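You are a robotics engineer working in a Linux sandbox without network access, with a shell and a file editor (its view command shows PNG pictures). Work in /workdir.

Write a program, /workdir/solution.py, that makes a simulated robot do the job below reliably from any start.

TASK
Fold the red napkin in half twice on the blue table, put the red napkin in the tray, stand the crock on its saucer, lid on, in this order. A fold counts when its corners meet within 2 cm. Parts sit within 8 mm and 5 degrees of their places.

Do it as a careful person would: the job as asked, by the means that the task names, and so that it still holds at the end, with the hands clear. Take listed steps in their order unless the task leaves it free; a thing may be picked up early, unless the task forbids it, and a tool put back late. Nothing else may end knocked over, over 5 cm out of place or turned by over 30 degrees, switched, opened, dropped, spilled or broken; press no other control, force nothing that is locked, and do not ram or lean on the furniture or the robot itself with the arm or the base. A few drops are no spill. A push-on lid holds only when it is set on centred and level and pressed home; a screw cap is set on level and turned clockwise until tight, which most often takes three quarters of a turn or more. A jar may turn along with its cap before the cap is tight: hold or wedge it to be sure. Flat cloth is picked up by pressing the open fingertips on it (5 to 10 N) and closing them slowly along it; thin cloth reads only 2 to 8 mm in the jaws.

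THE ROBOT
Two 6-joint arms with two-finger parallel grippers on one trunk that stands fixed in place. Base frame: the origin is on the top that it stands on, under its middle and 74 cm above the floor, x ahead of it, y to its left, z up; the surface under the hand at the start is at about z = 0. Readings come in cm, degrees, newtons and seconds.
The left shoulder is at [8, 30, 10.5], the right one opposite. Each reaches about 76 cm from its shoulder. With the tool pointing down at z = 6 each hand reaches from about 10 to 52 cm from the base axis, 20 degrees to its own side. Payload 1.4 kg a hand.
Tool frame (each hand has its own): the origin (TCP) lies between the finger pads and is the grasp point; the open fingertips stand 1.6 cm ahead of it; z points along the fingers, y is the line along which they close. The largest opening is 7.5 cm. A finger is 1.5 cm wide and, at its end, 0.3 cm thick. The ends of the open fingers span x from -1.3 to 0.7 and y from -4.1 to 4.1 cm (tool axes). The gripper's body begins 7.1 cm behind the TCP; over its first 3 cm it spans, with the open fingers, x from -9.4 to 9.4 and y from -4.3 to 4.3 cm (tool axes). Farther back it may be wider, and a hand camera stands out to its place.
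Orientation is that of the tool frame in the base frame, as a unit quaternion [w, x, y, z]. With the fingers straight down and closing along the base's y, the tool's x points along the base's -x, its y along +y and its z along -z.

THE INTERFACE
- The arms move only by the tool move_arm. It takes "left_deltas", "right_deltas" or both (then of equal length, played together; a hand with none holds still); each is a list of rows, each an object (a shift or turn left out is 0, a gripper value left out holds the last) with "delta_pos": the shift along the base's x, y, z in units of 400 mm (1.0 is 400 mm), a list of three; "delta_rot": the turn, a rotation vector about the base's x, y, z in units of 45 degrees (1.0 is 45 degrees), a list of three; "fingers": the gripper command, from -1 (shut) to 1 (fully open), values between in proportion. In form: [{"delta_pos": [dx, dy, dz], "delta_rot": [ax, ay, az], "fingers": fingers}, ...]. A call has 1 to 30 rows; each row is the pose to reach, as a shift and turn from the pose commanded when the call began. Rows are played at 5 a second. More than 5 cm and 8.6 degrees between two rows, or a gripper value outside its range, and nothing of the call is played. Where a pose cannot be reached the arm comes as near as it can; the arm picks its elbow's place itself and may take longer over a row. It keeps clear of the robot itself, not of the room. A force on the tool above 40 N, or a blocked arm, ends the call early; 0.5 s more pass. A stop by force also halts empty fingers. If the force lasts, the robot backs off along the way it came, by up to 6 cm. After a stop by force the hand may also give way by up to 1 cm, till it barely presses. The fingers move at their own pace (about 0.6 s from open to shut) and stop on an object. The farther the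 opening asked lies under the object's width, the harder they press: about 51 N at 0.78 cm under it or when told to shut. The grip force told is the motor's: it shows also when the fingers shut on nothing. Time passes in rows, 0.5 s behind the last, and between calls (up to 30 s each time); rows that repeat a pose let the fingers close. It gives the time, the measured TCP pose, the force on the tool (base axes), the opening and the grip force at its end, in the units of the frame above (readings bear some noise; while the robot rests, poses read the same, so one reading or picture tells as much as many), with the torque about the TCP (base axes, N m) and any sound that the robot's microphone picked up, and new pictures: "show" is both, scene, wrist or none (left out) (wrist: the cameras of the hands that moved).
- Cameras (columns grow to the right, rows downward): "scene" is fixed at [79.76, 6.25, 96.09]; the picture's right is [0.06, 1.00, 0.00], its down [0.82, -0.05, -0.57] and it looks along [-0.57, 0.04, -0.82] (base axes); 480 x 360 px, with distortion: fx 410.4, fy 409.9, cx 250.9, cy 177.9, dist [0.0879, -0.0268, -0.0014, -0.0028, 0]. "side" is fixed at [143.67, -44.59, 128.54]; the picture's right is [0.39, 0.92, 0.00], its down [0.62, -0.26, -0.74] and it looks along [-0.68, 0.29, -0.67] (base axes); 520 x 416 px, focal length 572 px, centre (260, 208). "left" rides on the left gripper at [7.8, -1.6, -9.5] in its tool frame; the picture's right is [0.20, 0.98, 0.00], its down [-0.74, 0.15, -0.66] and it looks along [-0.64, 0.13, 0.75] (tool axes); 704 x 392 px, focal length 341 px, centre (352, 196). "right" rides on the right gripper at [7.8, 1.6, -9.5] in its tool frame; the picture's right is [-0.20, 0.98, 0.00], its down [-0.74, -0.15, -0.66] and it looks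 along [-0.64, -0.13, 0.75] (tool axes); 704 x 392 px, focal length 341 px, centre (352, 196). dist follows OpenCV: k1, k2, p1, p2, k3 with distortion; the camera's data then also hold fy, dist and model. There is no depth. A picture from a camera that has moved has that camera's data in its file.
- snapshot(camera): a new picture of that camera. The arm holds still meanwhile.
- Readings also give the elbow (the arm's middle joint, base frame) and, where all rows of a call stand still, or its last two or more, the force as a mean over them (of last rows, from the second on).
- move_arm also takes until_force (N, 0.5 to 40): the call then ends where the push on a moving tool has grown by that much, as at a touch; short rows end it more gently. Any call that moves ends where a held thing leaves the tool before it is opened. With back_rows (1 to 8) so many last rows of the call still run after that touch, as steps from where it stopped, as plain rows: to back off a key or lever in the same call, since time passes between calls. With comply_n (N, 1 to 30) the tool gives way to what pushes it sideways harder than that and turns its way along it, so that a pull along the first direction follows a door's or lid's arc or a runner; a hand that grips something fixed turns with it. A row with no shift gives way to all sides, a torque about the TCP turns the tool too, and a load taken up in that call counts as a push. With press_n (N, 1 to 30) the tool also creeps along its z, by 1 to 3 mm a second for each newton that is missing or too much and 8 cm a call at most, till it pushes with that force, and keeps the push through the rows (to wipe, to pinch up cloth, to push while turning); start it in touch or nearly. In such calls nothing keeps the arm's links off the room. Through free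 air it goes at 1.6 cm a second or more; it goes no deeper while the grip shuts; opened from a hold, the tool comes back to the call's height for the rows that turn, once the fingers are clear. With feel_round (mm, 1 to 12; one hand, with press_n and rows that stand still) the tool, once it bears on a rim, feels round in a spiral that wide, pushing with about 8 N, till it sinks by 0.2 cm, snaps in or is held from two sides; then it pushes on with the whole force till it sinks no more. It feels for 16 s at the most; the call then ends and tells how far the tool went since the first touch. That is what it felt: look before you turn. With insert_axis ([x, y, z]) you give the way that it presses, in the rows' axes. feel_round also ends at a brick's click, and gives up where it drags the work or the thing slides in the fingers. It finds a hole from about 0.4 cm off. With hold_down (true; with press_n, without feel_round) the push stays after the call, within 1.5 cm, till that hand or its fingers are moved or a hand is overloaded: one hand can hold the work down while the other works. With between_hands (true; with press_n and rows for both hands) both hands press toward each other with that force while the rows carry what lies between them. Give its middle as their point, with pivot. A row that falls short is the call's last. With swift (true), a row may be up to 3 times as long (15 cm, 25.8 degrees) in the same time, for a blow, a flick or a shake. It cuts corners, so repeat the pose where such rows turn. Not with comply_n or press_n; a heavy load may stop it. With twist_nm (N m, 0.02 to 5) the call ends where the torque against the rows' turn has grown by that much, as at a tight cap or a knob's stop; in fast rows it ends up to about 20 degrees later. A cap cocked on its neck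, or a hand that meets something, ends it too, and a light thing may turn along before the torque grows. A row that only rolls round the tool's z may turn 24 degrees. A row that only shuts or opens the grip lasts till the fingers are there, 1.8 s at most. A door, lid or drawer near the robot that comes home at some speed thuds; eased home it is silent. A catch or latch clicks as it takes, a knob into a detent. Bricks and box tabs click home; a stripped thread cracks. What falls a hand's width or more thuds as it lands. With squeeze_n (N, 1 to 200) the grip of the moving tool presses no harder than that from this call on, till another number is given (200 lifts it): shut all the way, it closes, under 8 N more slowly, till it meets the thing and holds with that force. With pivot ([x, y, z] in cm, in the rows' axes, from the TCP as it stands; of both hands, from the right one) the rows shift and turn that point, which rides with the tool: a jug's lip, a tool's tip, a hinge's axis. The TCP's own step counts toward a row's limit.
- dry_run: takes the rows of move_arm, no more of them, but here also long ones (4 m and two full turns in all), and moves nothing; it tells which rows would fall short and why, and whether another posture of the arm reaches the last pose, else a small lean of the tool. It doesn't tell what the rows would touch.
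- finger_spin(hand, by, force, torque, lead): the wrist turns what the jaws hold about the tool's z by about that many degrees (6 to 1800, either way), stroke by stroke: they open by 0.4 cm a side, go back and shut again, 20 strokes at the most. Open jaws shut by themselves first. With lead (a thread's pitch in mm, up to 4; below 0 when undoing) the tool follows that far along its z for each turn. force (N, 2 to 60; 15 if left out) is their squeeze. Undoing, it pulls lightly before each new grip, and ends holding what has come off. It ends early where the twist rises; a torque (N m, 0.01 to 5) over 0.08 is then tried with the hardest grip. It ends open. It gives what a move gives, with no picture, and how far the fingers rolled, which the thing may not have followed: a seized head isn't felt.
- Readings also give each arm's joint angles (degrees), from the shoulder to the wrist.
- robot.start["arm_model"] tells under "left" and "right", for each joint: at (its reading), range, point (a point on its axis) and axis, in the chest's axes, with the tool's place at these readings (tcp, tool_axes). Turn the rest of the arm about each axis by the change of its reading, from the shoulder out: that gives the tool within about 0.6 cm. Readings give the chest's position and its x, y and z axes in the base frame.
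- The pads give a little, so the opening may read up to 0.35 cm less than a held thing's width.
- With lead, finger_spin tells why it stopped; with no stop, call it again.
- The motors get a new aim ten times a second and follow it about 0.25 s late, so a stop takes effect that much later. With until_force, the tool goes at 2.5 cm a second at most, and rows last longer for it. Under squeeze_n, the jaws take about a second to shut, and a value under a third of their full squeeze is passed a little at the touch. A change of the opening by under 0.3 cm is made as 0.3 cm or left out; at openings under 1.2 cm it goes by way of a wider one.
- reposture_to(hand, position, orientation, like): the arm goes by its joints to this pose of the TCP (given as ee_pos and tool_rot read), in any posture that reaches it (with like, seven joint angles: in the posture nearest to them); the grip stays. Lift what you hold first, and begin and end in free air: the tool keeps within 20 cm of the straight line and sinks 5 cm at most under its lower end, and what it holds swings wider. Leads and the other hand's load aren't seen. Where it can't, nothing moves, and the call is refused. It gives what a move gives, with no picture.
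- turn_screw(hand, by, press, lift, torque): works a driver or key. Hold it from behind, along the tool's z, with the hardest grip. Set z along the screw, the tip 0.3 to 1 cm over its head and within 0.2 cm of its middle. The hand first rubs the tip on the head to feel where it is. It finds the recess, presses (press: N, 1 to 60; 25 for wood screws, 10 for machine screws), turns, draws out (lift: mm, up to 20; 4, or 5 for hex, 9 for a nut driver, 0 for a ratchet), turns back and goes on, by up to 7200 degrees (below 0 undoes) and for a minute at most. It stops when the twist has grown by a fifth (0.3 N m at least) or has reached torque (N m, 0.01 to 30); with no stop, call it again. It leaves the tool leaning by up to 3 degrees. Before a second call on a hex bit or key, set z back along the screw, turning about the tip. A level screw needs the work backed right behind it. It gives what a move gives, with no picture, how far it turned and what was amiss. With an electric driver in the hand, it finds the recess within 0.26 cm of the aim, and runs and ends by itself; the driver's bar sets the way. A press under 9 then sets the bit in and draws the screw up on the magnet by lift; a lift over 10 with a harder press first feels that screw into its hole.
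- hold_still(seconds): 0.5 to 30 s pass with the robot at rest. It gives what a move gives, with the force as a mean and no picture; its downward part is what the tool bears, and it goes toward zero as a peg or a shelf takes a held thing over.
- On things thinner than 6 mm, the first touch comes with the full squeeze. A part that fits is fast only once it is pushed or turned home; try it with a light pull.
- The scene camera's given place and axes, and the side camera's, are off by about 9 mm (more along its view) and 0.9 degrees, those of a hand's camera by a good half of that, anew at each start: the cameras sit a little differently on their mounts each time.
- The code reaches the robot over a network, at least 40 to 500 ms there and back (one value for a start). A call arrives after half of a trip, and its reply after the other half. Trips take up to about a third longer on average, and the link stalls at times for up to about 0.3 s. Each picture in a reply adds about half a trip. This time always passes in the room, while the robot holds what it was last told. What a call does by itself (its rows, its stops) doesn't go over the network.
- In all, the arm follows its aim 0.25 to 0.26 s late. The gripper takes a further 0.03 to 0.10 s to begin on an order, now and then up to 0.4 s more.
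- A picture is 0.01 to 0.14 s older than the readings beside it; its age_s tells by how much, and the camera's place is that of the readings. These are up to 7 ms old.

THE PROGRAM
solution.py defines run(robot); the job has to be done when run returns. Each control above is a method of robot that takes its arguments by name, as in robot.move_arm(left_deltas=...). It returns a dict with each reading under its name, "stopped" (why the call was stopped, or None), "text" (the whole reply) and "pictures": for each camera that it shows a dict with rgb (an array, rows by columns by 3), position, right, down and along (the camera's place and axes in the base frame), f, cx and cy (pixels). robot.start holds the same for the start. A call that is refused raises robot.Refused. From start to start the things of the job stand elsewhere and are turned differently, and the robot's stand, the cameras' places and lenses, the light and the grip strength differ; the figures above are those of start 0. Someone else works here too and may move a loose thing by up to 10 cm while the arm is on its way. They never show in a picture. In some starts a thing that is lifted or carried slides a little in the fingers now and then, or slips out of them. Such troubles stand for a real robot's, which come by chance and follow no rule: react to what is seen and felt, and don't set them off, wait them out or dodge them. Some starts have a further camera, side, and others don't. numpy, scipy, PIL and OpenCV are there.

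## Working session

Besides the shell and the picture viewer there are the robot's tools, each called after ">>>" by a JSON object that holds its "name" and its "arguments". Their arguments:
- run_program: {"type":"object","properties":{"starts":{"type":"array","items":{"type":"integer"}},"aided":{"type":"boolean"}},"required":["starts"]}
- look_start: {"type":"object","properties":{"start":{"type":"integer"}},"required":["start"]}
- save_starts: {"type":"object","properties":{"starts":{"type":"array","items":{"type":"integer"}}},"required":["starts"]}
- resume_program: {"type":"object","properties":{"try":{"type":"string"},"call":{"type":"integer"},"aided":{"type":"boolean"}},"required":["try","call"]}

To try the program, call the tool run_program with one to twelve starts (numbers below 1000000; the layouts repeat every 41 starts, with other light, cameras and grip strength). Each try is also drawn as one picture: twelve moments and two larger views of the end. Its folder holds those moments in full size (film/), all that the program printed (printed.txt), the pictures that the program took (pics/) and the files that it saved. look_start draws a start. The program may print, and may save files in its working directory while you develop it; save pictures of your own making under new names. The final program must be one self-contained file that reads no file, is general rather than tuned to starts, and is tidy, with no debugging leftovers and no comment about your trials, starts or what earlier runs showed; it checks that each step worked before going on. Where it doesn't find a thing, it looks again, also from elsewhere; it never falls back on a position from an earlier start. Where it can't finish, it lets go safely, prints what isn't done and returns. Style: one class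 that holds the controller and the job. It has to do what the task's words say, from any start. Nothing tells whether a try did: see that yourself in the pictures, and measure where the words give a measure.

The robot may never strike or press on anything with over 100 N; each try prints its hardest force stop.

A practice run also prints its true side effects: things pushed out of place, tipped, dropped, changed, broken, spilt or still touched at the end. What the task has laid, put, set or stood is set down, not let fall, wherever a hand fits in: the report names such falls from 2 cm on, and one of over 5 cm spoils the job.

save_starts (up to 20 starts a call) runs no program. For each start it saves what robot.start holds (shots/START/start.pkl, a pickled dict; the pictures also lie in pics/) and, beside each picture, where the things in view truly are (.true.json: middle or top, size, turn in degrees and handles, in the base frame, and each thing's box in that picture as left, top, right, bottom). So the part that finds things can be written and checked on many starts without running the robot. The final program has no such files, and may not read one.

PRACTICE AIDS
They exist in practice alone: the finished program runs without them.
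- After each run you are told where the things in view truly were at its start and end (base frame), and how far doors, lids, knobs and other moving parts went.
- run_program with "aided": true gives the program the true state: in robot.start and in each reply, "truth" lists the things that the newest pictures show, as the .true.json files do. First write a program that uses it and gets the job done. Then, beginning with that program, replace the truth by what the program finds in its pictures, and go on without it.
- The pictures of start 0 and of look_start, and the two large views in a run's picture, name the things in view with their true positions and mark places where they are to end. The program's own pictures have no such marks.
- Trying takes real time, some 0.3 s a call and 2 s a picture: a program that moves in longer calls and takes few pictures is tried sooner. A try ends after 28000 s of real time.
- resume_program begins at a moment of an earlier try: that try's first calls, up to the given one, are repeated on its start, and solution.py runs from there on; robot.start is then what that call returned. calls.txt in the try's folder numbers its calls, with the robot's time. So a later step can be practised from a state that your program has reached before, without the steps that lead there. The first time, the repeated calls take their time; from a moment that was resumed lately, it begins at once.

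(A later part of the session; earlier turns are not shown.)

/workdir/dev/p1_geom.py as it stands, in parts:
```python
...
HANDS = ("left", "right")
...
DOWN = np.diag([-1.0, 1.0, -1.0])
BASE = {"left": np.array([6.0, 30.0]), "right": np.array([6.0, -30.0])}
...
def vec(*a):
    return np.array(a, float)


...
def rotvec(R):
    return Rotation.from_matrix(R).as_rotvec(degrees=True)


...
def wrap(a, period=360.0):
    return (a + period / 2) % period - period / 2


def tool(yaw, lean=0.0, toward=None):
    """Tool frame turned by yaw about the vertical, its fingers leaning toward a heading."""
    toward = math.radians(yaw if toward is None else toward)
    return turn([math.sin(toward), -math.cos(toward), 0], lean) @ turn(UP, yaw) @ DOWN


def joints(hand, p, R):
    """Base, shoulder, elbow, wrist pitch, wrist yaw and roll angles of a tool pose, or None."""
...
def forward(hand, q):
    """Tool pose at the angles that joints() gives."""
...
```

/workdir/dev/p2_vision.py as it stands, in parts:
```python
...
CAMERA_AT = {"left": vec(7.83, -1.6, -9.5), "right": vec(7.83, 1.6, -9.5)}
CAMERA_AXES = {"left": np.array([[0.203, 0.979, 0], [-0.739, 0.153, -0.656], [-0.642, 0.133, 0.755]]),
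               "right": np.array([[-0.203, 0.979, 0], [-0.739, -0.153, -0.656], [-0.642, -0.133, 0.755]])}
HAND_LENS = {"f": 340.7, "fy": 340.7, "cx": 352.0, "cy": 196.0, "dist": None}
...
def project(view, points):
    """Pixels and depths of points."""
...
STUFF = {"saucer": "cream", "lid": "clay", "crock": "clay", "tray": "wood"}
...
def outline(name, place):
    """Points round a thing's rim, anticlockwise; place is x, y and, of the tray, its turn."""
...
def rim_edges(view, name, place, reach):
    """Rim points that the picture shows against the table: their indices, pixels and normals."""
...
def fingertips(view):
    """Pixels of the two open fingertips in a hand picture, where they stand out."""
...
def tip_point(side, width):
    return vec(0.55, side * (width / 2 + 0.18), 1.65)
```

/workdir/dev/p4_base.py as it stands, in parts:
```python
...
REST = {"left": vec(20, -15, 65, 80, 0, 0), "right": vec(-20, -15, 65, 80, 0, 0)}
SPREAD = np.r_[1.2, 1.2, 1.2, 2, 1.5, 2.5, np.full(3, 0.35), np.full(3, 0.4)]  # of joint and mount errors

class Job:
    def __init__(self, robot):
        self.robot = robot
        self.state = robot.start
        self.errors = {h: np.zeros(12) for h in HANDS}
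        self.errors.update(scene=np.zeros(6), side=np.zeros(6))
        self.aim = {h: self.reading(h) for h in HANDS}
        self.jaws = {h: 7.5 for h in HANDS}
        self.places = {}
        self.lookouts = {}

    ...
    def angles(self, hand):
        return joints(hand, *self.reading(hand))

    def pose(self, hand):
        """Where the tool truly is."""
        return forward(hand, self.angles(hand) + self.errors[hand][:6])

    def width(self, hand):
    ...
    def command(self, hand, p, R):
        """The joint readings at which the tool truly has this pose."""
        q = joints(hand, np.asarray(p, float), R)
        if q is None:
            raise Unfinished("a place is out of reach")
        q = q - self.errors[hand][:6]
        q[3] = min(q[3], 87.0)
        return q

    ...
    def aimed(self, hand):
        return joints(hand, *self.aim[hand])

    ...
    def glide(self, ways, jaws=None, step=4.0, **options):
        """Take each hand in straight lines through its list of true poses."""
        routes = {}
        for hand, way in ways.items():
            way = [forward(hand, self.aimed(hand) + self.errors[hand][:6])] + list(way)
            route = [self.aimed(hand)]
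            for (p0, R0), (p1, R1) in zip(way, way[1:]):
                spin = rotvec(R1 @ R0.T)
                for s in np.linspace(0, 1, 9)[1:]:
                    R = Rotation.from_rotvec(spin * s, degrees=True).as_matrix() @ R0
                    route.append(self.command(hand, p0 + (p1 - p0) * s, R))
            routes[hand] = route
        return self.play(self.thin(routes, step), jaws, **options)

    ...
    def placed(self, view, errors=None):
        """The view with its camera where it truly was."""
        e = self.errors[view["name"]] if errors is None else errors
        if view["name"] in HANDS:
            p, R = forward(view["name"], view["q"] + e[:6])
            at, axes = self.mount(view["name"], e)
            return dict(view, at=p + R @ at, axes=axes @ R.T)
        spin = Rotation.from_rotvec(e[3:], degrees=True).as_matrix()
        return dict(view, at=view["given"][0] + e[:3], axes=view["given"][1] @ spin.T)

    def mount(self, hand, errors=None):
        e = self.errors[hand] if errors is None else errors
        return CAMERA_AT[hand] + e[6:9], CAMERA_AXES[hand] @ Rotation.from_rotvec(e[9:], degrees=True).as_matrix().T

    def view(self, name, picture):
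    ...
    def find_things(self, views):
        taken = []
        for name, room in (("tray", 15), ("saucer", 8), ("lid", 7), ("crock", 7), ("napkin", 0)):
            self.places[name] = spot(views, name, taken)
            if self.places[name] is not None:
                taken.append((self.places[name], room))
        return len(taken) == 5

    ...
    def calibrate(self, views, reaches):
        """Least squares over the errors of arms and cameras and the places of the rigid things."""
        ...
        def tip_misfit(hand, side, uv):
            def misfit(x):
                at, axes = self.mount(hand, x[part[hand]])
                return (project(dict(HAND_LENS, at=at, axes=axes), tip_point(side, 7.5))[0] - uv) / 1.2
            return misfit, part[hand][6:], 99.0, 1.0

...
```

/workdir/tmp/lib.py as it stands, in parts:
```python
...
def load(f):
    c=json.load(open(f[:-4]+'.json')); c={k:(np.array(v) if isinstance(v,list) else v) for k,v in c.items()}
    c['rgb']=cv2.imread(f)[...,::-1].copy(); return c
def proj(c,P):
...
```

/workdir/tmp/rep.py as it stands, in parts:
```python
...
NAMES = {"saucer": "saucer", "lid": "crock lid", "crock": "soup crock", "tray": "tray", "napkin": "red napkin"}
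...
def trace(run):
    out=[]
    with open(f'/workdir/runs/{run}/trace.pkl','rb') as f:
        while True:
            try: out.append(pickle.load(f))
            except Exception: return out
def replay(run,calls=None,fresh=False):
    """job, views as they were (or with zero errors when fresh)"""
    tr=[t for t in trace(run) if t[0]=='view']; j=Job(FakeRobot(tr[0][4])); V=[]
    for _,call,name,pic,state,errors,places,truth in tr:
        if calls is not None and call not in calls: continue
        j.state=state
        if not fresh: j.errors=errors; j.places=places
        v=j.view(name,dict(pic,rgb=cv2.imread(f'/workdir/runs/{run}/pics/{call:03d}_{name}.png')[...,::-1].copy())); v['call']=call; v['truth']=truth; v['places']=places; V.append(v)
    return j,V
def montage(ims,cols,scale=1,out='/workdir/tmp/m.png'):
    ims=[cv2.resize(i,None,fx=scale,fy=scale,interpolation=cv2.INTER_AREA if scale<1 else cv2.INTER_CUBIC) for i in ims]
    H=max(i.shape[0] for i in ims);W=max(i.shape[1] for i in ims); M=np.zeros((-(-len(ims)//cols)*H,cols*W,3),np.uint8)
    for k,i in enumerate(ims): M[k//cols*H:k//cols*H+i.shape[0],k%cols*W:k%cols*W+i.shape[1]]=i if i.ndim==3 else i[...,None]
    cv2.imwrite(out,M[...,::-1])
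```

```bash
cd /workdir; for s in 0 1 6 13 18 20 21 22 25 34 59 100; do echo "== $s"; cut -c1-260 runs/009_start$s/log.txt; done
```

```text
== 0
[21 29s] errors [-0.77  0.14  0.02 -2.44 -1.41  1.04  0.56  0.2  -0.2   0.25 -0.81  0.01] [-1.24 -0.28 -0.19  1.82  0.61  0.62 -0.4  -0.37  0.05  0.33 -0.49 -0.06]
[21 29s] place err saucer [-0.35 -0.49] lid [-0.13 -0.19] crock [-0.55 -0.35] tray [ 0.83 -0.98] yaw -0.8648126166855241
[21 29s] real 66
== 1
[21 28s] errors [ 2.66  0.59 -0.08  2.54 -1.97 -0.57  0.38  0.4  -0.64 -0.59 -0.17 -0.01] [ 1.22 -0.26 -0.72 -2.03 -0.    0.7   0.05 -0.18 -0.35 -0.14 -0.41  0.06]
[21 28s] place err saucer [1.2  1.02] lid [1.46 0.6 ] crock [-1.34 -0.15] tray [0.44 0.23] yaw 1.0981817177832873
[21 28s] real 67
== 6
[21 23s] errors [ 0.58  0.42  0.26  3.31 -0.47  0.56 -0.15  0.28  0.37  0.14 -0.45  0.08] [ 1.39 -0.35  0.44  1.6  -1.81 -2.95  0.26  0.1  -0.22  0.01 -0.26 -0.13]
[21 23s] place err saucer [-1.25  0.22] lid [-1.41 -0.19] crock [-1.11 -0.15] tray [-2.08  0.41] yaw 0.6283509299028827
[21 23s] real 52
== 13
[21 26s] errors [-2.26  0.09 -0.25 -2.7  -0.01  0.09  0.19 -0.04 -0.36 -0.35 -0.54 -0.09] [-3.05  0.08  0.57  2.97  1.89 -0.97  1.   -0.19 -0.2  -0.45 -0.4  -0.16]
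[21 26s] place err saucer [-0.8  -1.53] lid [ 0.03 -0.34] crock [-0.88 -0.66] tray [ 1.93 -1.34] yaw -2.2709903226382977
[21 26s] real 60
== 18
[21 25s] errors [ 1.43 -0.17  0.22  1.45 -0.96 -2.18 -0.48  0.45  0.77  0.06 -0.63 -0.  ] [ 0.27  0.57 -0.82 -0.33  0.06  1.56  0.95  0.51 -0.45  0.76 -0.14  0.34]
[21 25s] place err saucer [0.13 0.27] lid [0.37 0.06] crock [0.57 0.4 ] tray [-0.49  0.18] yaw 1.2528105053388163
[21 25s] real 55
== 20
[13 12s]    ! move_arm ['left hand out of reach, approached as far as the arm can: row 4 (row 4: the arm would meet the other arm; short by 1.6 cm and 11.0 degrees)', 'right hand out of reach, approached as far as the arm can: row 4 (row 4: the arm would meet 
[16 13s]    ! move_arm ['stops so far: 1']
[19 16s]    ! move_arm ['stops so far: 1']
[21 18s] errors [-1.57 -0.17  0.3  -0.38  1.89 -0.65 -0.05  0.12  0.79  0.15 -0.25 -0.29] [-0.69 -0.06  0.34  2.88  0.06  0.73  0.46 -0.05  0.49  0.05 -0.34  0.09]
[21 18s] place err saucer [-0.63  0.29] lid [-0.51 -0.05] crock [-0.16  0.36] tray [-0.69 -0.04] yaw -45.40851614890311
[21 18s] real 46
== 21
[21 26s] errors [ 0.36  0.04 -0.31 -0.47  0.22 -1.02 -0.27  0.36  0.22 -0.41 -0.5  -0.01] [-0.26 -0.57  0.26 -0.91  1.75  1.77  0.29 -0.54  0.42  0.2  -0.4   0.02]
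[21 26s] place err saucer [0.32 0.32] lid [0.28 0.48] crock [0.26 0.32] tray [0.35 0.22] yaw 0.6107173043647192
[21 26s] real 63
== 22
[21 27s] errors [-0.74 -0.67  0.05 -0.42  1.83  2.64  0.39 -0.46  0.26 -0.65  0.88  0.12] [ 0.52  0.69 -1.25  2.25  0.21  0.93  0.02  0.31  0.22 -0.17 -0.37 -0.51]
[21 27s] place err saucer [-0.58  0.43] lid [-0.59  0.76] crock [-0.45  0.22] tray [ 0.66 -0.31] yaw 88.6791763462677
[21 27s] real 55
== 25
[21 28s] errors [ 0.01  0.64 -0.19 -0.52 -0.63 -2.21  0.35 -0.11  0.27 -0.18 -0.17 -0.2 ] [ 0.33 -0.75 -0.13  0.28 -1.97  2.36  0.14  0.13 -0.07 -0.35 -0.03 -0.15]
[21 28s] place err saucer [-0.   -0.18] lid [ 0.07 -0.28] crock [-0.08 -0.08] tray [ 0.04 -0.18] yaw -0.06238078969385977
[21 28s] real 69
== 34
[21 31s] errors [ 1.03 -0.42 -0.    1.09 -0.23  1.78  0.31  0.17 -0.11  0.25  0.04 -0.  ] [-0.14 -0.29 -0.33 -3.35  0.59 -0.08 -0.51 -0.38  0.24  0.67  0.15  0.13]
[21 31s] place err saucer [1.52 0.1 ] lid [ 1.5  -0.16] crock [1.68 0.42] tray [-0.1   0.67] yaw 1.044965534202991
[21 31s] real 61
== 59
[21 28s] errors [ 1.67  0.36 -0.17  1.54 -0.84 -3.26  0.27  0.19  0.24 -0.03 -0.3  -0.41] [ 0.53  0.21 -0.19 -0.9  -0.26  1.82  0.26  0.13 -0.34 -0.35 -0.37  0.06]
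[21 28s] place err saucer [0.28 0.26] lid [0.38 0.05] crock [0.5  0.08] tray [-0.19  0.26] yaw 1.3885116237233994
[21 28s] real 64
== 100
[21 35s] errors [ 1.71  0.22  0.01  1.35 -1.01 -2.53  0.15 -0.2   0.36  0.18 -0.24  0.11] [ 0.15  0.47 -0.53 -0.76 -0.09  2.08 -0.19  0.28  0.12  0.59 -0.21  0.26]
[21 35s] place err saucer [0.23 0.15] lid [0.31 0.02] crock [0.33 0.03] tray [-0.2   0.17] yaw 1.2961843772594055
[21 35s] real 66
```

```bash
cd /workdir; cat > tmp/t.py <<'E'
exec(open('tmp/rep.py').read())
run=sys.argv[1]
j,V=replay(run,fresh=True)
j.find_things(V[:12]); j.calibrate(V[:12],(30,14,7)); j.calibrate(V,(14,7,4))
print(j.errors,j.places)
ims=[]
for v in V:
    if v['name'] not in HANDS: continue
    v=j.placed(v); im=v['rgb'].copy()
    for n in STUFF:
        uv,d=project(v,outline(n,j.places[n]))
        for (u,w),dd in zip(uv,d):
            if dd>3 and abs(u)<2000 and abs(w)<2000: cv2.circle(im,(int(u),int(w)),1,(0,255,0),-1)
        k,uv,nn=rim_edges(v,n,j.places[n],4)
        for u,w in uv: cv2.circle(im,(int(u),int(w)),2,(255,0,0),-1)
    cv2.putText(im,f"{v['call']} {v['name']}",(5,20),0,0.7,(255,255,0),2)
    ims.append(im)
montage(ims,4,0.6)
E
python3 tmp/t.py 009_start34
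```

```text
[ WARN:0@0.384] global loadsave.cpp:275 findDecoder imread_('/workdir/runs/009_start34/pics/006_left.png'): can't open/read file: check file path/integrity
Traceback (most recent call last):
  File "/workdir/tmp/t.py", line 3, in <module>
    j,V=replay(run,fresh=True)
        ~~~~~~^^^^^^^^^^^^^^^^
  File "<string>", line 25, in replay
TypeError: 'NoneType' object is not subscriptable
```

View /workdir/tmp/m.png

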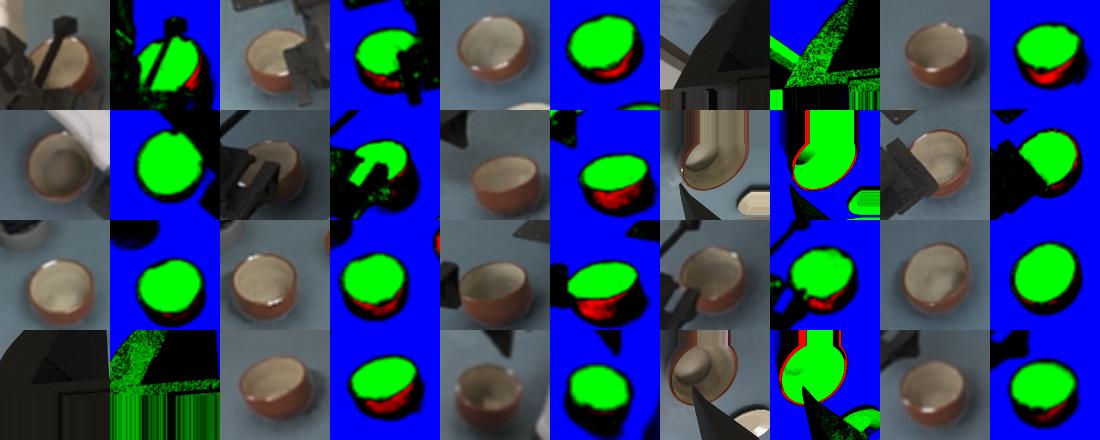

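```bash
cd /workdir; ls runs/009_start34 runs/009_start34/pics | tr '\n' ' '; cat runs/009_start34/calls.txt | cut -c1-100 | head -30; python3 - <<'E'
exec(open('tmp/rep.py').read())
print([(t[1],t[2]) for t in trace('009_start34') if t[0]=='view'])
E
```

```text
runs/009_start34: calls.txt film film.png log.txt pics printed.txt solution.py trace.pkl  runs/009_start34/pics: 000_left.json 000_left.png 000_right.json 000_right.png 000_scene.json 000_scene.png 000_side.json 000_side.png 003_left.json 003_left.png 004_right.json 004_right.png 007_left.json 007_left.png 008_right.json 008_right.png 009_scene.json 009_scene.png 010_side.json 010_side.png 012_left.json 012_left.png 014_right.json 014_right.png 017_left.json 017_left.png 018_right.json 018_right.png 020_left.json 020_left.png 022_right.json 022_right.png 025_left.json 025_left.png 026_right.json 026_right.png 1 1.6 s move_arm
2 4.1 s move_arm
3 4.4 s snapshot
4 4.8 s snapshot
5 8.8 s move_arm
6 9.1 s snapshot
7 9.6 s snapshot
8 10.0 s snapshot
9 10.4 s snapshot
10 14.8 s move_arm
11 15.0 s snapshot
12 15.4 s snapshot
13 21.1 s move_arm
14 21.3 s snapshot
15 21.8 s snapshot
16 26.0 s move_arm
17 26.3 s snapshot
18 26.7 s snapshot
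19 31.4 s move_arm
20 31.8 s snapshot
21 32.2 s snapshot
[(0, 'scene'), (0, 'right'), (0, 'left'), (0, 'side'), (3, 'left'), (4, 'right'), (6, 'left'), (7, 'right'), (8, 'scene'), (9, 'side'), (11, 'left'), (12, 'right'), (14, 'left'), (15, 'right'), (17, 'left'), (18, 'right'), (20, 'left'), (21, 'right')]
```

```bash
cd /workdir; python3 - <<'E'
s=open('tmp/rep.py').read()
s=s.replace("""    for _,call,name,pic,state,errors,places,truth in tr:
""","""    files={n:iter(sorted(glob.glob(f'/workdir/runs/{run}/pics/*_{n}.png'),key=lambda f:int(f.split('/')[-1].split('_')[0]))) for n in ('left','right','scene','side')}
    for _,call,name,pic,state,errors,places,truth in tr:
        f=next(files[name])
""").replace("cv2.imread(f'/workdir/runs/{run}/pics/{call:03d}_{name}.png')","cv2.imread(f)")
open('tmp/rep.py','w').write(s)
E
python3 tmp/t.py 009_start34
```

```text
{'left': array([ 1.05, -0.37, -0.07,  1.12, -0.21,  1.8 ,  0.32,  0.17, -0.11,  0.25,  0.03, -0.01]), 'right': array([-0.12, -0.29, -0.31, -3.42,  0.57, -0.05, -0.51, -0.38,  0.24,  0.7 ,  0.14,  0.14]), 'scene': array([-0.01, -0.31,  0.15,  0.07, -0.24,  1.36]), 'side': array([ 0.2 ,  0.71, -0.36,  1.56, -0.55,  0.38])} {'tray': array([37.91, 25.7 ,  1.06]), 'saucer': array([ 38.64, -36.89]), 'lid': array([ 17.91, -19.25]), 'crock': array([ 12.98, -46.81]), 'napkin': array([36.57, -6.68])}
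```

View /workdir/tmp/m.png

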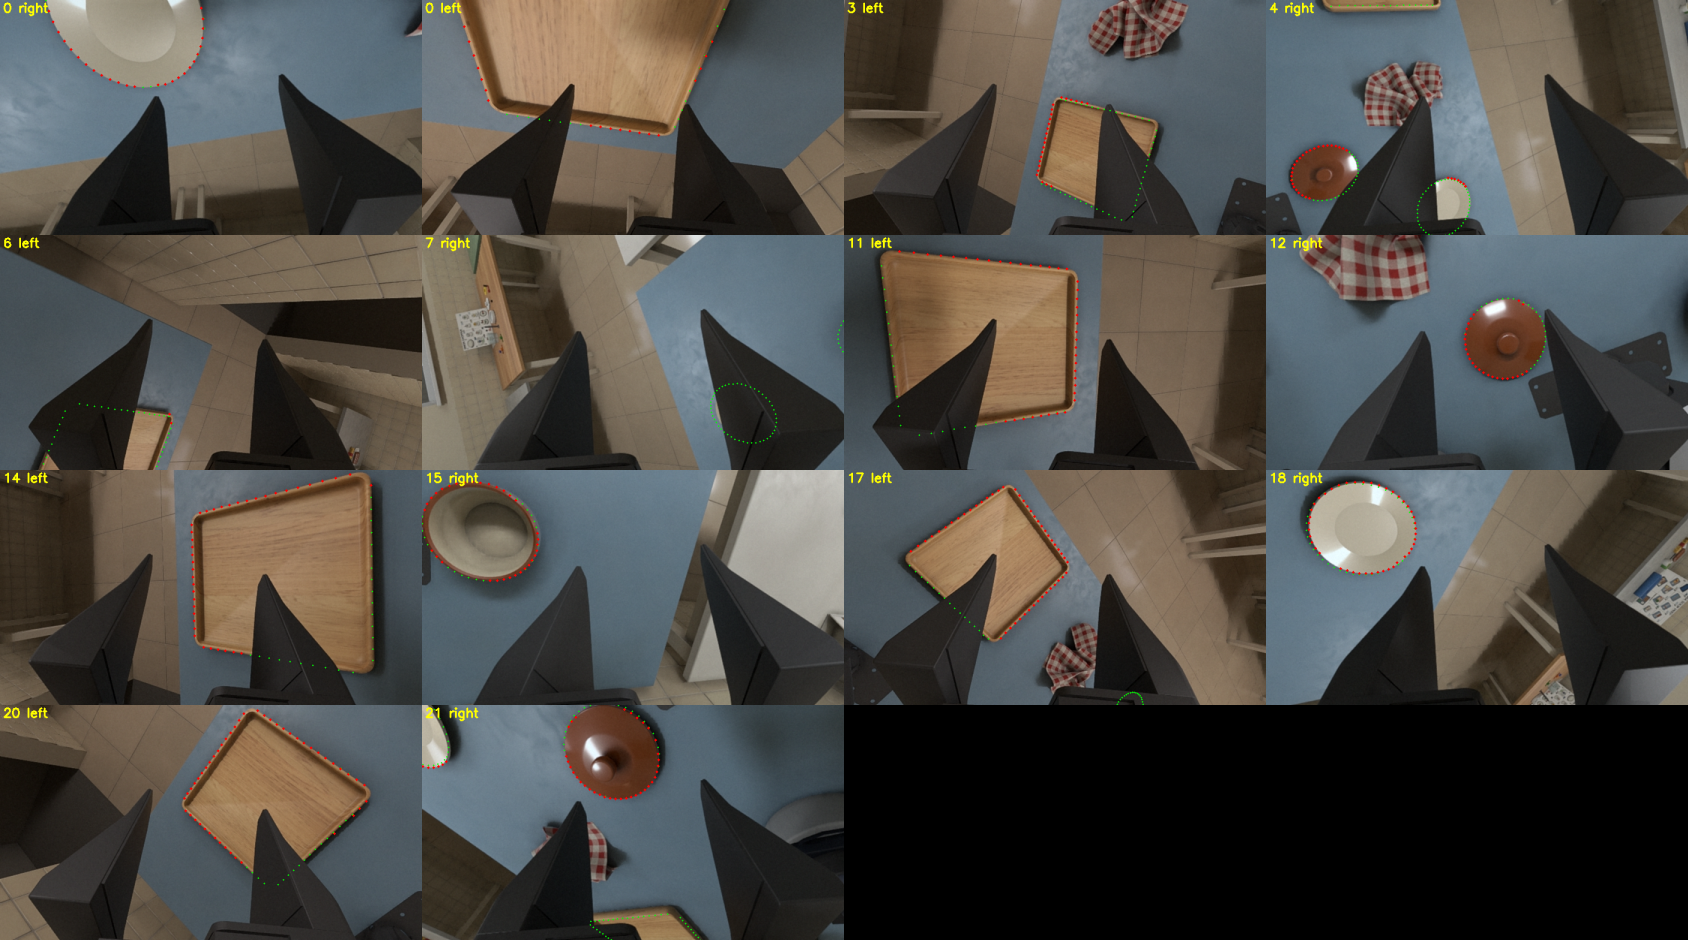

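```bash
cd /workdir; cat > tmp/cal3.py <<'E'
exec(open('tmp/rep.py').read())
D={}
for s in (0,1,6,13,18,20,21,22,25,34,59,100):
    run=f'009_start{s}'
    j,V=replay(run,fresh=True)
    j.find_things(V[:10]); j.calibrate(V[:10],(30,14,7)); j.calibrate(V,(14,7,4))
    T=V[-1]['truth']; true={n:np.array(T[NAMES[n]]['centre'][:2]) for n in STUFF}
    ty=T['tray'].get('turn',T['tray'].get('yaw',90)) if s!=20 else 45
    true['tray']=np.r_[true['tray'],0 if s!=20 else -45]
    obs=[];tips={h:{-1:[],1:[]} for h in HANDS}
    for v in V:
        now=j.placed(v); pl=dict(j.places)
        if abs(wrap(pl['tray'][2]-true['tray'][2],180))>45: continue
        seen={n:rim_edges(now,n,pl[n],4 if v['name'] in HANDS else 2) for n in STUFF}
        seen={n:x for n,x in seen.items() if len(x[0])>7}
        if v['name'] in HANDS:
            for sd,uv in fingertips(v).items(): tips[v['name']][sd].append(uv)
        obs.append(({k:v[k] for k in v if k in('name','f','fy','cx','cy','dist','given','q','call')},seen))
    D[s]=(true,obs,tips,j.errors,j.places)
pickle.dump(D,open('tmp/cal3.pkl','wb'))
E
python3 tmp/cal3.py
cat > tmp/cal4.py <<'E'
exec(open('tmp/rep.py').read())
D=pickle.load(open('tmp/cal3.pkl','rb'))
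def pose(h,q,e):
    p,R=forward(h,q+e[:6])
    return p+R@e[12:15], R@Rotation.from_rotvec(e[15:18],degrees=True).as_matrix()
def cam(h,e): return CAMERA_AT[h]+e[6:9], CAMERA_AXES[h]@Rotation.from_rotvec(e[9:12],degrees=True).as_matrix().T
M={'joints':np.r_[1.2,1.2,1.2,2,1.5,2.5,[.35]*3,[.4]*3,[1e-3]*6],
   'tool':np.r_[.7,.4,.4,.4,.4,.4,[.35]*3,[.4]*3,[.3]*3,[2.5]*3],
   'both':np.r_[1.2,1.2,1.2,2,1.5,2.5,[.35]*3,[.4]*3,[1]*3,[2.5]*3]}
for s,(true,obs,tips,E,P) in D.items():
  for h in HANDS:
    O=[(v,sn) for v,sn in obs if v['name']==h and sn]
    if len(O)<4: continue
    line=f'{s} {h} n={len(O)}'
    for m,sp in M.items():
        def res(e,raw=False):
            at,ax=cam(h,e); r=[];rr=[]
            for v,sn in O:
                p,R=pose(h,v['q'],e); now=dict(v,at=p+R@at,axes=ax@R.T)
                x=np.concatenate([((project(now,outline(n,true[n])[k])[0]-uv)*nn).sum(1) for n,(k,uv,nn) in sn.items()])
                rr.append(x); r.append(x*min(1,10/len(x))**.5/1.5)
            if raw: return np.concatenate(rr)
            for sd,uv in tips[h].items():
                if uv: r.append((project(dict(HAND_LENS,at=at,axes=ax),tip_point(sd,7.5))[0]-np.median(uv,0))/1.2)
            return np.concatenate(r+[e/sp])
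        f=optimize.least_squares(res,np.zeros(18),x_scale=sp); e=f.x
        line+=f' | {m} rms {np.sqrt(np.mean(res(e,True)**2)):.1f} c {f.cost:.0f}'
        if m=='joints': ej=e
    q=joints(h,vec(32,BASE[h][1]*.5,3),DOWN); p0,R0=forward(h,q); p,R=pose(h,q,e)
    print(line,'\n     J',ej[:6],' both',e[:6],e[12:],'tcp err',p-p0,rotvec(R@R0.T))
E
python3 tmp/cal4.py
```

```text
0 left n=7 | joints rms 3.6 c 193 | tool rms 3.3 c 166 | both rms 3.3 c 149 
     J [ 0.17 -1.03  0.63 -2.05 -1.13  1.36]  both [ 0.66 -0.79 -0.08 -1.56 -1.62  0.9 ] [ 0.56  0.21  0.73  0.1  -2.05  0.79] tcp err [ 0.15 -0.22 -0.37] [-2.6  -3.57 -1.02]
0 right n=6 | joints rms 1.8 c 57 | tool rms 1.7 c 51 | both rms 1.6 c 34 
     J [-0.2  -0.86 -0.5   1.93  0.09  1.61]  both [-0.28 -2.    0.02  1.9   0.14  0.74] [-0.31  0.26  0.72  0.56 -0.35  0.61] tcp err [-0.14 -0.02  0.37] [-0.4  -0.35 -1.63]
1 left n=5 | joints rms 1.1 c 23 | tool rms 1.1 c 49 | both rms 0.9 c 17 
     J [ 2.06  0.52  0.07  2.62 -2.09 -0.29]  both [ 2.17  0.63  0.08  2.55 -2.21 -0.26] [ 0.59 -0.22  0.38 -0.82 -1.35 -0.15] tcp err [-1.39  0.63 -0.37] [0.25 2.56 2.63]
1 right n=7 | joints rms 6.2 c 645 | tool rms 6.1 c 614 | both rms 6.0 c 541 
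     J [-1.68  3.04 -1.18 -2.66  0.4   4.8 ]  both [-1.77  4.28 -1.92 -2.62  0.42  2.71] [ 1.2   0.78 -1.16  1.66 -1.    2.33] tcp err [ 0.72  1.03 -0.49] [-1.21 -0.96 -6.8 ]
6 left n=6 | joints rms 5.4 c 490 | tool rms 5.5 c 494 | both rms 5.4 c 452 
     J [-1.05  1.33 -1.61  3.1   1.52 -0.23]  both [-1.32  1.65 -2.17  3.38  1.87 -0.11] [ 0.8  -0.09 -0.22  0.96 -1.91 -0.07] tcp err [-1.25 -0.02  0.38] [ 1.98 -0.2  -1.22]
6 right n=5 | joints rms 1.1 c 16 | tool rms 1.3 c 31 | both rms 1.1 c 16 
     J [ 0.18  0.93 -0.89  1.68 -1.95 -2.73]  both [ 0.19  0.94 -0.85  1.64 -1.95 -1.42] [ 0.08 -0.13 -0.11 -0.13 -0.   -1.36] tcp err [-0.16 -0.8   0.02] [-2.37  0.75  3.  ]
13 left n=7 | joints rms 5.0 c 428 | tool rms 4.5 c 369 | both rms 4.3 c 286 
     J [ 0.04  1.58  0.08 -3.13 -0.42 -0.43]  both [-0.27  1.89  1.61 -4.8  -0.29 -0.27] [ 0.26 -0.48 -2.33 -0.33  0.31 -0.04] tcp err [ 0.31 -1.02  0.55] [-0.51 -0.72  0.03]
13 right n=6 | joints rms 4.2 c 295 | tool rms 3.9 c 208 | both rms 3.9 c 186 
     J [-1.18 -0.5   0.65  1.73  1.44 -1.24]  both [-0.71 -0.56  1.98  0.63  1.1  -0.69] [-0.76 -0.21 -1.17 -1.33  1.98 -0.59] tcp err [-0.34 -0.87  0.83] [1.45 4.3  0.53]
18 left n=6 | joints rms 2.2 c 79 | tool rms 1.9 c 57 | both rms 1.8 c 42 
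     J [ 1.64  0.35 -1.15  2.04 -1.11 -1.41]  both [ 1.56 -0.34 -0.93  2.23 -1.08 -0.54] [-0.74  0.15  0.36  0.08  0.74 -0.61] tcp err [0.66 0.71 0.31] [-0.64  2.08  2.73]
18 right n=7 | joints rms 1.6 c 55 | tool rms 1.4 c 47 | both rms 1.3 c 38 
     J [-0.33  0.98 -0.5  -0.97 -0.04  1.34]  both [-0.29  1.58 -0.63 -1.14  0.04  0.73] [ 0.03 -0.12 -0.55  0.38  0.17  0.79] tcp err [ 0.6   0.09 -0.08] [-0.26  0.01 -1.81]
20 left n=6 | joints rms 1.4 c 31 | tool rms 1.4 c 34 | both rms 1.3 c 27 
     J [-0.45 -0.06  0.26 -0.75  1.28 -0.62]  both [-0.59 -0.08  1.04 -1.45  1.31 -0.4 ] [ 0.07 -0.07 -0.44 -0.1  -0.61 -0.37] tcp err [-0.03 -0.05 -0.02] [ 1.05 -1.64  0.18]
20 right n=4 | joints rms 1.8 c 36 | tool rms 1.9 c 51 | both rms 1.6 c 28 
     J [-1.72 -0.36  0.23  2.79  0.58 -0.52]  both [-2.38 -0.99  0.45  2.97  1.28 -0.37] [-0.33  0.23  0.51  0.9  -0.08 -0.48] tcp err [-0.49 -1.11  0.08] [-0.75  2.68 -1.53]
21 left n=6 | joints rms 0.8 c 12 | tool rms 0.7 c 9 | both rms 0.6 c 7 
     J [-0.18  0.08 -0.   -0.43  0.22 -0.87]  both [-0.1   0.24  0.35 -0.87  0.17 -0.49] [ 0.14 -0.09 -0.42 -0.37 -0.46 -0.45] tcp err [-0.02 -0.2   0.12] [ 0.4  -0.79  0.84]
21 right n=7 | joints rms 2.5 c 86 | tool rms 2.4 c 85 | both rms 2.1 c 59 
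     J [-0.16 -0.53  1.49 -1.92  1.02  1.26]  both [-0.63 -0.05  2.01 -2.75  1.44  0.76] [ 0.35  0.11 -0.96 -0.14 -0.48  0.71] tcp err [-0.37  0.24  0.17] [ 1.78 -0.54 -2.1 ]
25 left n=7 | joints rms 1.3 c 24 | tool rms 1.2 c 19 | both rms 1.1 c 16 
     J [-0.14 -0.01  0.57 -0.87 -0.29 -1.86]  both [-0.04 -0.18  0.63 -0.87 -0.43 -0.81] [ 0.13  0.25 -0.17  0.38 -0.14 -0.93] tcp err [-0.17  0.04 -0.  ] [-0.95 -0.32  1.71]
25 right n=5 | joints rms 0.8 c 11 | tool rms 0.9 c 20 | both rms 0.7 c 8 
     J [ 0.55 -1.01  0.61 -0.47 -1.86  2.77]  both [ 0.21 -1.02  1.05 -0.94 -1.54  1.35] [ 0.25  0.2  -0.27  0.01 -0.39  1.26] tcp err [-0.17 -0.02  0.28] [-0.96 -1.91 -2.41]
34 left n=6 | joints rms 1.0 c 18 | tool rms 1.0 c 19 | both rms 1.0 c 14 
     J [-0.23 -0.24 -0.36  1.18 -0.06  1.43]  both [-0.26 -0.56 -0.21  1.17 -0.01  0.76] [-0.03 -0.07  0.23  0.16 -0.21  0.79] tcp err [-0.31  0.01  0.19] [-0.    0.17 -1.81]
34 right n=6 | joints rms 8.6 c 1216 | tool rms 6.2 c 807 | both rms 5.5 c 407 
     J [-4.95  5.43 -1.57 -4.05  4.77  0.36]  both [ -4.01   4.45   5.59 -10.85   2.23   2.11] [-0.27  1.1  -4.53  1.67  2.1   1.59] tcp err [ 1.52 -0.06 -0.1 ] [ 0.8   2.43 -7.64]
59 left n=6 | joints rms 1.6 c 41 | tool rms 1.4 c 33 | both rms 1.2 c 23 
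     J [ 1.74 -0.34  0.14  1.23 -1.17 -2.61]  both [ 1.92  0.24 -0.2   1.35 -1.47 -0.87] [-0.41  0.48 -0.14  0.12  0.75 -1.1 ] tcp err [0.27 1.12 0.23] [-0.85  2.64  3.91]
59 right n=7 | joints rms 1.8 c 45 | tool rms 1.8 c 46 | both rms 1.7 c 39 
     J [ 0.31  0.3   0.07 -0.99 -0.66  2.19]  both [ 0.38  0.28  0.4  -1.28 -0.78  1.11] [-0.04  0.17 -0.35 -0.36  0.08  1.03] tcp err [ 0.28  0.35 -0.04] [-0.05 -0.81 -1.76]
100 left n=6 | joints rms 1.5 c 36 | tool rms 1.2 c 29 | both rms 1.1 c 19 
     J [ 1.7  -0.31  0.18  1.12 -1.13 -2.04]  both [ 1.68  0.33 -0.24  1.28 -1.26 -0.62] [-0.35  0.48 -0.2   0.64  0.66 -0.85] tcp err [0.22 1.07 0.25] [-1.17  2.43  3.18]
100 right n=7 | joints rms 1.3 c 26 | tool rms 1.2 c 25 | both rms 1.2 c 20 
     J [-0.31  0.7  -0.53 -0.66 -0.15  2.3 ]  both [-0.38  0.76 -0.31 -0.88 -0.13  1.25] [-0.13  0.23 -0.13  0.83  0.14  1.14] tcp err [ 0.65  0.31 -0.2 ] [-0.75 -0.29 -2.78]
```

```bash
cd /workdir; cat > tmp/cal4.py <<'E'
exec(open('tmp/rep.py').read())
D=pickle.load(open('tmp/cal3.pkl','rb'))
def pose(h,q,e):
    p,R=forward(h,q+e[:6])
    return p+e[12:15], R
def cam(h,e): return CAMERA_AT[h]+e[6:9], CAMERA_AXES[h]@Rotation.from_rotvec(e[9:12],degrees=True).as_matrix().T
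M={'joints':np.r_[1.2,1.2,1.2,2,1.5,2.5,[.35]*3,[.4]*3,[1e-3]*3],
   'base':np.r_[1.2,1.2,1.2,2,1.5,2.5,[.35]*3,[.4]*3,[1]*3]}
for s,(true,obs,tips,E,P) in D.items():
  for h in HANDS:
    O=[(v,sn) for v,sn in obs if v['name']==h and sn]
    if len(O)<4: continue
    line=f'{s} {h} n={len(O)}'
    for m,sp in M.items():
        def res(e,raw=False):
            at,ax=cam(h,e); r=[];rr=[]
            for v,sn in O:
                p,R=pose(h,v['q'],e); now=dict(v,at=p+R@at,axes=ax@R.T)
                x=np.concatenate([((project(now,outline(n,true[n])[k])[0]-uv)*nn).sum(1) for n,(k,uv,nn) in sn.items()])
                rr.append(x); r.append(x*min(1,10/len(x))**.5/1.5)
            if raw: return np.concatenate(rr)
            for sd,uv in tips[h].items():
                if uv: r.append((project(dict(HAND_LENS,at=at,axes=ax),tip_point(sd,7.5))[0]-np.median(uv,0))/1.2)
            return np.concatenate(r+[e/sp])
        f=optimize.least_squares(res,np.zeros(15),x_scale=sp); e=f.x
        line+=f' | {m} rms {np.sqrt(np.mean(res(e,True)**2)):.1f} c {f.cost:.0f}'
    q=joints(h,vec(38,BASE[h][1],10),DOWN); p0,R0=forward(h,q); p,R=pose(h,q,e)
    print(line,e[:6],e[12:],'tcp err',p-p0)
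E
python3 tmp/cal4.py
```

```text
0 left n=7 | joints rms 3.6 c 193 | base rms 1.0 c 22 [ 0.51  0.78 -0.28 -2.62 -1.57  1.38] [-0.82  0.18  0.38] tcp err [ 0.4   0.13 -0.1 ]
0 right n=6 | joints rms 1.8 c 57 | base rms 0.7 c 10 [-0.54 -0.36 -0.03  1.74  0.76  0.58] [0.51 0.04 0.04] tcp err [-0.2   0.01  0.38]
1 left n=5 | joints rms 1.1 c 23 | base rms 0.5 c 12 [ 0.44  0.05 -0.09  3.25 -2.04 -1.45] [ 1.2   0.85 -0.31] tcp err [-0.12  0.39 -0.01]
1 right n=7 | joints rms 6.2 c 644 | base rms 0.8 c 15 [ 0.44  1.01 -0.19 -3.29  0.08  1.33] [-1.28 -0.26  0.64] tcp err [ 0.17  0.12 -0.05]
6 left n=6 | joints rms 5.4 c 490 | base rms 0.7 c 13 [-0.3   0.16 -0.11  3.76 -0.5   0.59] [ 1.67  0.3  -0.37] tcp err [ 0.15  0.03 -0.07]
6 right n=5 | joints rms 1.1 c 16 | base rms 0.8 c 10 [ 0.56  0.5  -0.49  1.71 -1.86 -2.71] [0.42 0.   0.03] tcp err [-0.07 -0.44  0.1 ]
13 left n=7 | joints rms 5.0 c 428 | base rms 1.1 c 21 [ 0.02  0.45 -0.33 -2.81  0.05  0.06] [-1.15 -0.    0.1 ] tcp err [ 0.17  0.03 -0.21]
13 right n=6 | joints rms 4.2 c 294 | base rms 1.0 c 25 [-0.63  0.03  0.33  3.24  2.04 -0.91] [ 1.57 -0.   -0.26] tcp err [ 0.08  0.18 -0.09]
18 left n=6 | joints rms 2.2 c 79 | base rms 1.0 c 20 [-0.07 -0.02  0.12  1.64 -0.81 -2.31] [ 1.07  0.34 -0.04] tcp err [ 0.33 -0.11  0.07]
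18 right n=7 | joints rms 1.6 c 55 | base rms 0.9 c 18 [ 0.38  0.72  0.22 -1.28 -0.44  1.89] [-0.35 -0.06  0.72] tcp err [0.09 0.17 0.16]
20 left n=6 | joints rms 1.4 c 31 | base rms 1.2 c 24 [-0.53 -0.57  0.87 -0.9   1.49 -0.67] [ 0.06 -0.25  0.01] tcp err [ 0.06 -0.17 -0.07]
20 right n=4 | joints rms 1.8 c 36 | base rms 0.6 c 8 [0.47 0.28 0.05 2.79 0.18 1.13] [ 1.2  -0.77  0.03] tcp err [ 0.01 -0.38  0.11]
21 left n=6 | joints rms 0.8 c 12 | base rms 0.6 c 8 [-0.42  0.08  0.07 -0.7   0.13 -1.12] [-0.26  0.24  0.18] tcp err [ 0.   -0.05  0.06]
21 right n=7 | joints rms 2.5 c 86 | base rms 0.9 c 18 [-0.14 -0.46  0.75 -1.15  1.73  1.67] [-0.16 -0.4   0.22] tcp err [0.   0.16 0.11]
25 left n=7 | joints rms 1.3 c 24 | base rms 0.7 c 9 [-0.05  0.72  0.13 -0.79 -0.67 -2.19] [-0.01  0.26  0.17] tcp err [ 0.25 -0.13 -0.31]
25 right n=5 | joints rms 0.8 c 11 | base rms 0.7 c 8 [ 0.24 -0.67 -0.28  0.34 -1.93  2.49] [-0.04  0.25 -0.12] tcp err [-0.05  0.01  0.36]
34 left n=6 | joints rms 1.0 c 18 | base rms 0.7 c 9 [ 0.28 -0.61  0.46  1.07 -0.21  1.93] [ 0.52 -0.34 -0.08] tcp err [-0.12 -0.1   0.16]
34 right n=6 | joints rms 8.6 c 1215 | base rms 1.1 c 23 [ 0.12 -0.11 -0.27 -3.98  0.1   0.86] [-1.75 -0.17  0.04] tcp err [ 0.05 -0.01 -0.04]
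59 left n=6 | joints rms 1.6 c 41 | base rms 0.8 c 10 [ 0.01 -0.07  0.1   1.46 -0.8  -3.38] [ 0.81  0.45 -0.18] tcp err [ 0.16 -0.03 -0.06]
59 right n=7 | joints rms 1.8 c 45 | base rms 1.0 c 19 [ 0.19  0.89 -0.15 -1.08 -0.37  1.88] [-0.2  -0.05  0.31] tcp err [ 0.31  0.09 -0.19]
100 left n=6 | joints rms 1.5 c 36 | base rms 0.6 c 8 [ 0.29  0.03  0.34  1.23 -1.   -2.56] [ 0.8   0.43 -0.01] tcp err [ 0.14  0.11 -0.04]
100 right n=7 | joints rms 1.3 c 26 | base rms 1.2 c 21 [-0.16  0.49 -0.16 -0.97 -0.17  2.22] [-0.12  0.01  0.13] tcp err [ 0.35  0.04 -0.14]
```

```bash
cd /workdir; cat >> tmp/cal4.py <<'E'
E
python3 - <<'E'
s=open('/workdir/tmp/cal4.py').read()
s=s.replace("M={'joints':np.r_[1.2,1.2,1.2,2,1.5,2.5,[.35]*3,[.4]*3,[1e-3]*3],\n   'base':np.r_[1.2,1.2,1.2,2,1.5,2.5","A=[];M={'base':np.r_[.5,.5,.5,2,1.5,2.5")
s=s.replace("    print(line,e[:6],e[12:],'tcp err',p-p0)","""    q1=[v['q'] for v,sn in obs if v['name']==h][0]
    d=pose(h,q1,e)[0]-forward(h,q1)[0]
    A.append(np.r_[e,p-p0,d])
    if abs(q1[0])>5: print(s,h,q1,p-p0,d)
A=np.array(A); print(A.mean(0)); print(A.std(0))""")
open('/workdir/tmp/cal4.py','w').write(s)
E
python3 tmp/cal4.py
```

```text
1 right [-79.     1.36 102.99  76.17  -0.25 -78.66] [0.13 0.11 0.  ] [-0.77 -1.56  0.25]
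[ 0.03  0.09  0.05  0.13 -0.26  0.02  0.19  0.06  0.04  0.03 -0.38 -0.03  0.17  0.06  0.04  0.09  0.01  0.01  0.06 -0.07  0.01]
[0.31 0.33 0.2  2.2  1.06 1.81 0.39 0.28 0.39 0.32 0.22 0.14 0.9  0.34 0.25 0.15 0.18 0.16 0.24 0.37 0.18]
```

```bash
cd /workdir; cat > tmp/cal5.py <<'E'
exec(open('tmp/rep.py').read())
D=pickle.load(open('tmp/cal3.pkl','rb'))
def pose(h,q,e):
    p,R=forward(h,q+e[:6])
    return p+e[12:15], R
def cam(h,e): return CAMERA_AT[h]+e[6:9], CAMERA_AXES[h]@Rotation.from_rotvec(e[9:12],degrees=True).as_matrix().T
sp=np.r_[.4,.4,.4,2.2,1.3,2,[.35]*3,[.35]*3,[2]*3]
for tp in ((.55,.18,1.65),(.3,.18,1.65),(.3,.18,1.5),(.4,.1,1.6),(.4,.25,1.6),(.2,.18,1.6)):
 A=[]
 for s,(true,obs,tips,E,P) in D.items():
  for h in HANDS:
    O=[(v,sn) for v,sn in obs if v['name']==h and sn]
    if len(O)<4: continue
    q0=joints(h,vec(39,BASE[h][1],11),DOWN)
    def res(e,raw=False):
            at,ax=cam(h,e); r=[];rr=[]
            for v,sn in O:
                p,R=pose(h,v['q'],e); now=dict(v,at=p+R@at,axes=ax@R.T)
                x=np.concatenate([((project(now,outline(n,true[n])[k])[0]-uv)*nn).sum(1) for n,(k,uv,nn) in sn.items()])
                rr.append(x); r.append(x*min(1,10/len(x))**.5/1.5)
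            for sd,uv in tips[h].items():
                if uv: r.append((project(dict(HAND_LENS,at=at,axes=ax),vec(tp[0],sd*(3.75+tp[1]),tp[2]))[0]-np.median(uv,0))/1.2)
            r.append((pose(h,q0,e)[0]-forward(h,q0)[0])/.2)
            return np.concatenate(r+[e/sp])
    f=optimize.least_squares(res,np.zeros(15),x_scale=sp); e=f.x
    A.append(np.r_[f.cost,e[:12],pose(h,q0,e)[0]-forward(h,q0)[0]])
 A=np.array(A); print(tp,A.mean(0))
print(A.std(0))
E
python3 tmp/cal5.py
```

```text
(0.55, 0.18, 1.65) [16.85  0.04  0.05  0.07  0.14 -0.25  0.02  0.19  0.06  0.04  0.03 -0.39 -0.03  0.09  0.01  0.  ]
(0.3, 0.18, 1.65) [18.43  0.04  0.09  0.15  0.1  -0.26  0.03 -0.04  0.06 -0.07  0.02 -0.04 -0.02  0.06  0.02 -0.03]
(0.3, 0.18, 1.5) [18.69  0.04  0.1   0.2   0.04 -0.25  0.03 -0.08  0.06 -0.19  0.02  0.07 -0.02  0.07  0.01 -0.1 ]
(0.4, 0.1, 1.6) [20.61  0.05  0.08  0.09  0.17 -0.27  0.02 -0.04  0.06  0.04  0.02 -0.1  -0.03  0.05  0.03  0.05]
(0.4, 0.25, 1.6) [15.53  0.03  0.08  0.18  0.03 -0.24  0.03  0.11  0.06 -0.16  0.03 -0.18 -0.03  0.1   0.   -0.12]
(0.2, 0.18, 1.6) [21.27  0.04  0.11  0.2   0.07 -0.26  0.03 -0.15  0.06 -0.16  0.02  0.13 -0.02  0.05  0.02 -0.06]
[7.68 0.28 0.29 0.18 2.23 0.99 1.86 0.39 0.28 0.38 0.31 0.23 0.13 0.11 0.12 0.14]
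```

```bash
cd /workdir; python3 - <<'E'
s=open('dev/p4_base.py').read()
s=s.replace("SPREAD = np.r_[1.2, 1.2, 1.2, 2, 1.5, 2.5, np.full(3, 0.35), np.full(3, 0.4)]  # of joint and mount errors",
"""HOME = joints("left", vec(39, 30, 11), DOWN)  # the posture at which the tool's place reads true
SPREAD = np.r_[0.4, 0.4, 0.4, 2.3, 1.3, 2.2, np.full(3, 0.38), np.full(3, 0.35), np.full(3, 0.17)]""")
s=s.replace("np.zeros(12)","np.zeros(15)")
s=s.replace('''        """Where the tool truly is."""
        return forward(hand, self.angles(hand) + self.errors[hand][:6])
''','''        return self.true(hand, self.angles(hand))

    def shift(self, hand, e):
        return forward(hand, HOME)[0] - forward(hand, HOME + e[:6])[0] + e[12:]

    def true(self, hand, q, errors=None):
        """Where the tool truly is at these readings; the errors are of joints, camera mount and tool."""
        e = self.errors[hand] if errors is None else errors
        p, R = forward(hand, q + e[:6])
        return p + self.shift(hand, e), R
''')
s=s.replace("q = joints(hand, np.asarray(p, float), R)\n        if q is None:","q = joints(hand, p - self.shift(hand, self.errors[hand]), R)\n        if q is None:")
s=s.replace("way = [forward(hand, self.aimed(hand) + self.errors[hand][:6])] + list(way)","way = [self.true(hand, self.aimed(hand))] + list(way)")
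s=s.replace('p, R = forward(view["name"], view["q"] + e[:6])','p, R = self.true(view["name"], view["q"], e)')
s=s.replace("from_rotvec(e[9:], degrees","from_rotvec(e[9:12], degrees")
s=s.replace("part[hand][6:], 99.0","part[hand][6:12], 99.0")
open('dev/p4_base.py','w').write(s)
s=open('dev/p2_vision.py').read()
s=s.replace("vec(0.55, side * (width / 2 + 0.18), 1.65)","vec(0.5, side * (width / 2 + 0.22), 1.63)")
open('dev/p2_vision.py','w').write(s)
E
cat > tmp/t.py <<'E'
exec(open('tmp/rep.py').read())
for s in (0,1,6,13,18,20,21,22,25,34,59,100):
    j,V=replay(f'009_start{s}',fresh=True); T=V[-1]['truth']
    err=lambda:' '.join(str(j.places[n][:2]-T[NAMES[n]]['centre'][:2]) for n in STUFF)
    j.find_things(V[:10]); j.calibrate(V[:10],(30,14,7)); a=err(); e0=j.errors['left'][3:6].copy(),j.errors['right'][3:6].copy()
    j.calibrate(V,(14,7,4))
    print(s,a,'|',err(),e0[0]-j.errors['left'][3:6],e0[1]-j.errors['right'][3:6])
E
python3 tmp/t.py
```

```text
0 [-0.39 -0.03] [-0.2  -0.05] [0.97 0.66] [-0.2  -0.28] | [-0.23 -0.03] [-0.21 -0.12] [ 0.03 -0.16] [-0.25 -0.21] [-0.3  -0.1  -0.46] [ 0.68 -0.19  0.05]
1 [-0.44 -0.01] [-0.09  0.16] [-1.34 -0.15] [-0.04 -0.36] | [-0.56  0.02] [-0.19  0.15] [-1.34 -0.15] [-0.   -0.31] [ 0.17  0.75 -0.07] [0.03 0.08 0.4 ]
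6 [-0.16  0.26] [0.04 0.13] [-0.06  0.22] [-0.09  0.29] | [-0.02  0.14] [0.05 0.04] [0.02 0.11] [-0.07  0.22] [-0.08  0.16  0.16] [ 0.35  0.51 -0.32]
13 [ 0.09 -0.37] [ 0.18 -0.2 ] [-0.04 -0.24] [-0.02 -0.02] | [-0.   -0.22] [-0.06 -0.12] [ 0.08 -0.15] [-0.03  0.08] [-0.08 -0.07  0.  ] [-0.87 -0.82  0.45]
18 [-0.54  0.13] [-0.52  0.24] [0.02 1.28] [-0.38  0.04] | [-0.31 -0.05] [-0.19 -0.05] [-0.01  0.1 ] [-0.25 -0.02] [-0.05  0.65 -0.51] [0.62 0.33 0.13]
20 [-0.34 -0.03] [-0.38 -0.22] [-1.7  -0.04] [-0.74 -0.  ] | [-0.12  0.2 ] [-0.2   0.13] [-0.03  0.13] [-0.54  0.45] [ 0.09 -1.04  0.35] [ 1.23 -0.4  -0.36]
21 [-0.5  -0.19] [-0.33 -0.1 ] [-1.58  0.09] [-0.05  0.02] | [-0.11 -0.07] [-0.18  0.01] [-0.03 -0.14] [0.04 0.05] [ 0.71 -0.04  0.28] [ 1.86 -0.68 -1.61]
22 [0.5  0.91] [0.59 1.46] [-0.09  0.21] [0.89 0.74] | [0.03 0.02] [0.18 0.3 ] [-0.03 -0.12] [ 0.42 -0.63] [-1.58  2.66 -1.33] [-0.87  0.7   0.6 ]
25 [-0.15  0.06] [-0.01  0.13] [-0.77  2.78] [-0.08 -0.2 ] | [-0.14  0.06] [-0.13  0.04] [-0.15  0.36] [-0.11  0.15] [ 0.71 -0.2   0.48] [-0.2   0.35 -0.42]
34 [-0.04  0.04] [0.12 0.16] [ 0.88 -0.32] [0.22 0.06] | [ 0.01 -0.06] [0.05 0.15] [-0.23 -0.11] [0.08 0.06] [-0.18  0.26 -0.05] [ 0.7   0.08 -0.29]
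59 [-0.26 -0.25] [-0.34 -0.29] [-0.2  -0.28] [-0.25 -0.14] | [-0.25 -0.14] [-0.28 -0.16] [-0.27 -0.11] [-0.15  0.01] [0.29 0.03 0.1 ] [ 0.17  0.03 -0.14]
100 [-0.34 -0.13] [-0.41 -0.02] [-0.58 -0.47] [-0.21  0.01] | [-0.24 -0.2 ] [-0.27 -0.17] [-0.19 -0.45] [-0.18 -0.07] [0.07 0.39 0.03] [0.3  0.04 0.18]
```

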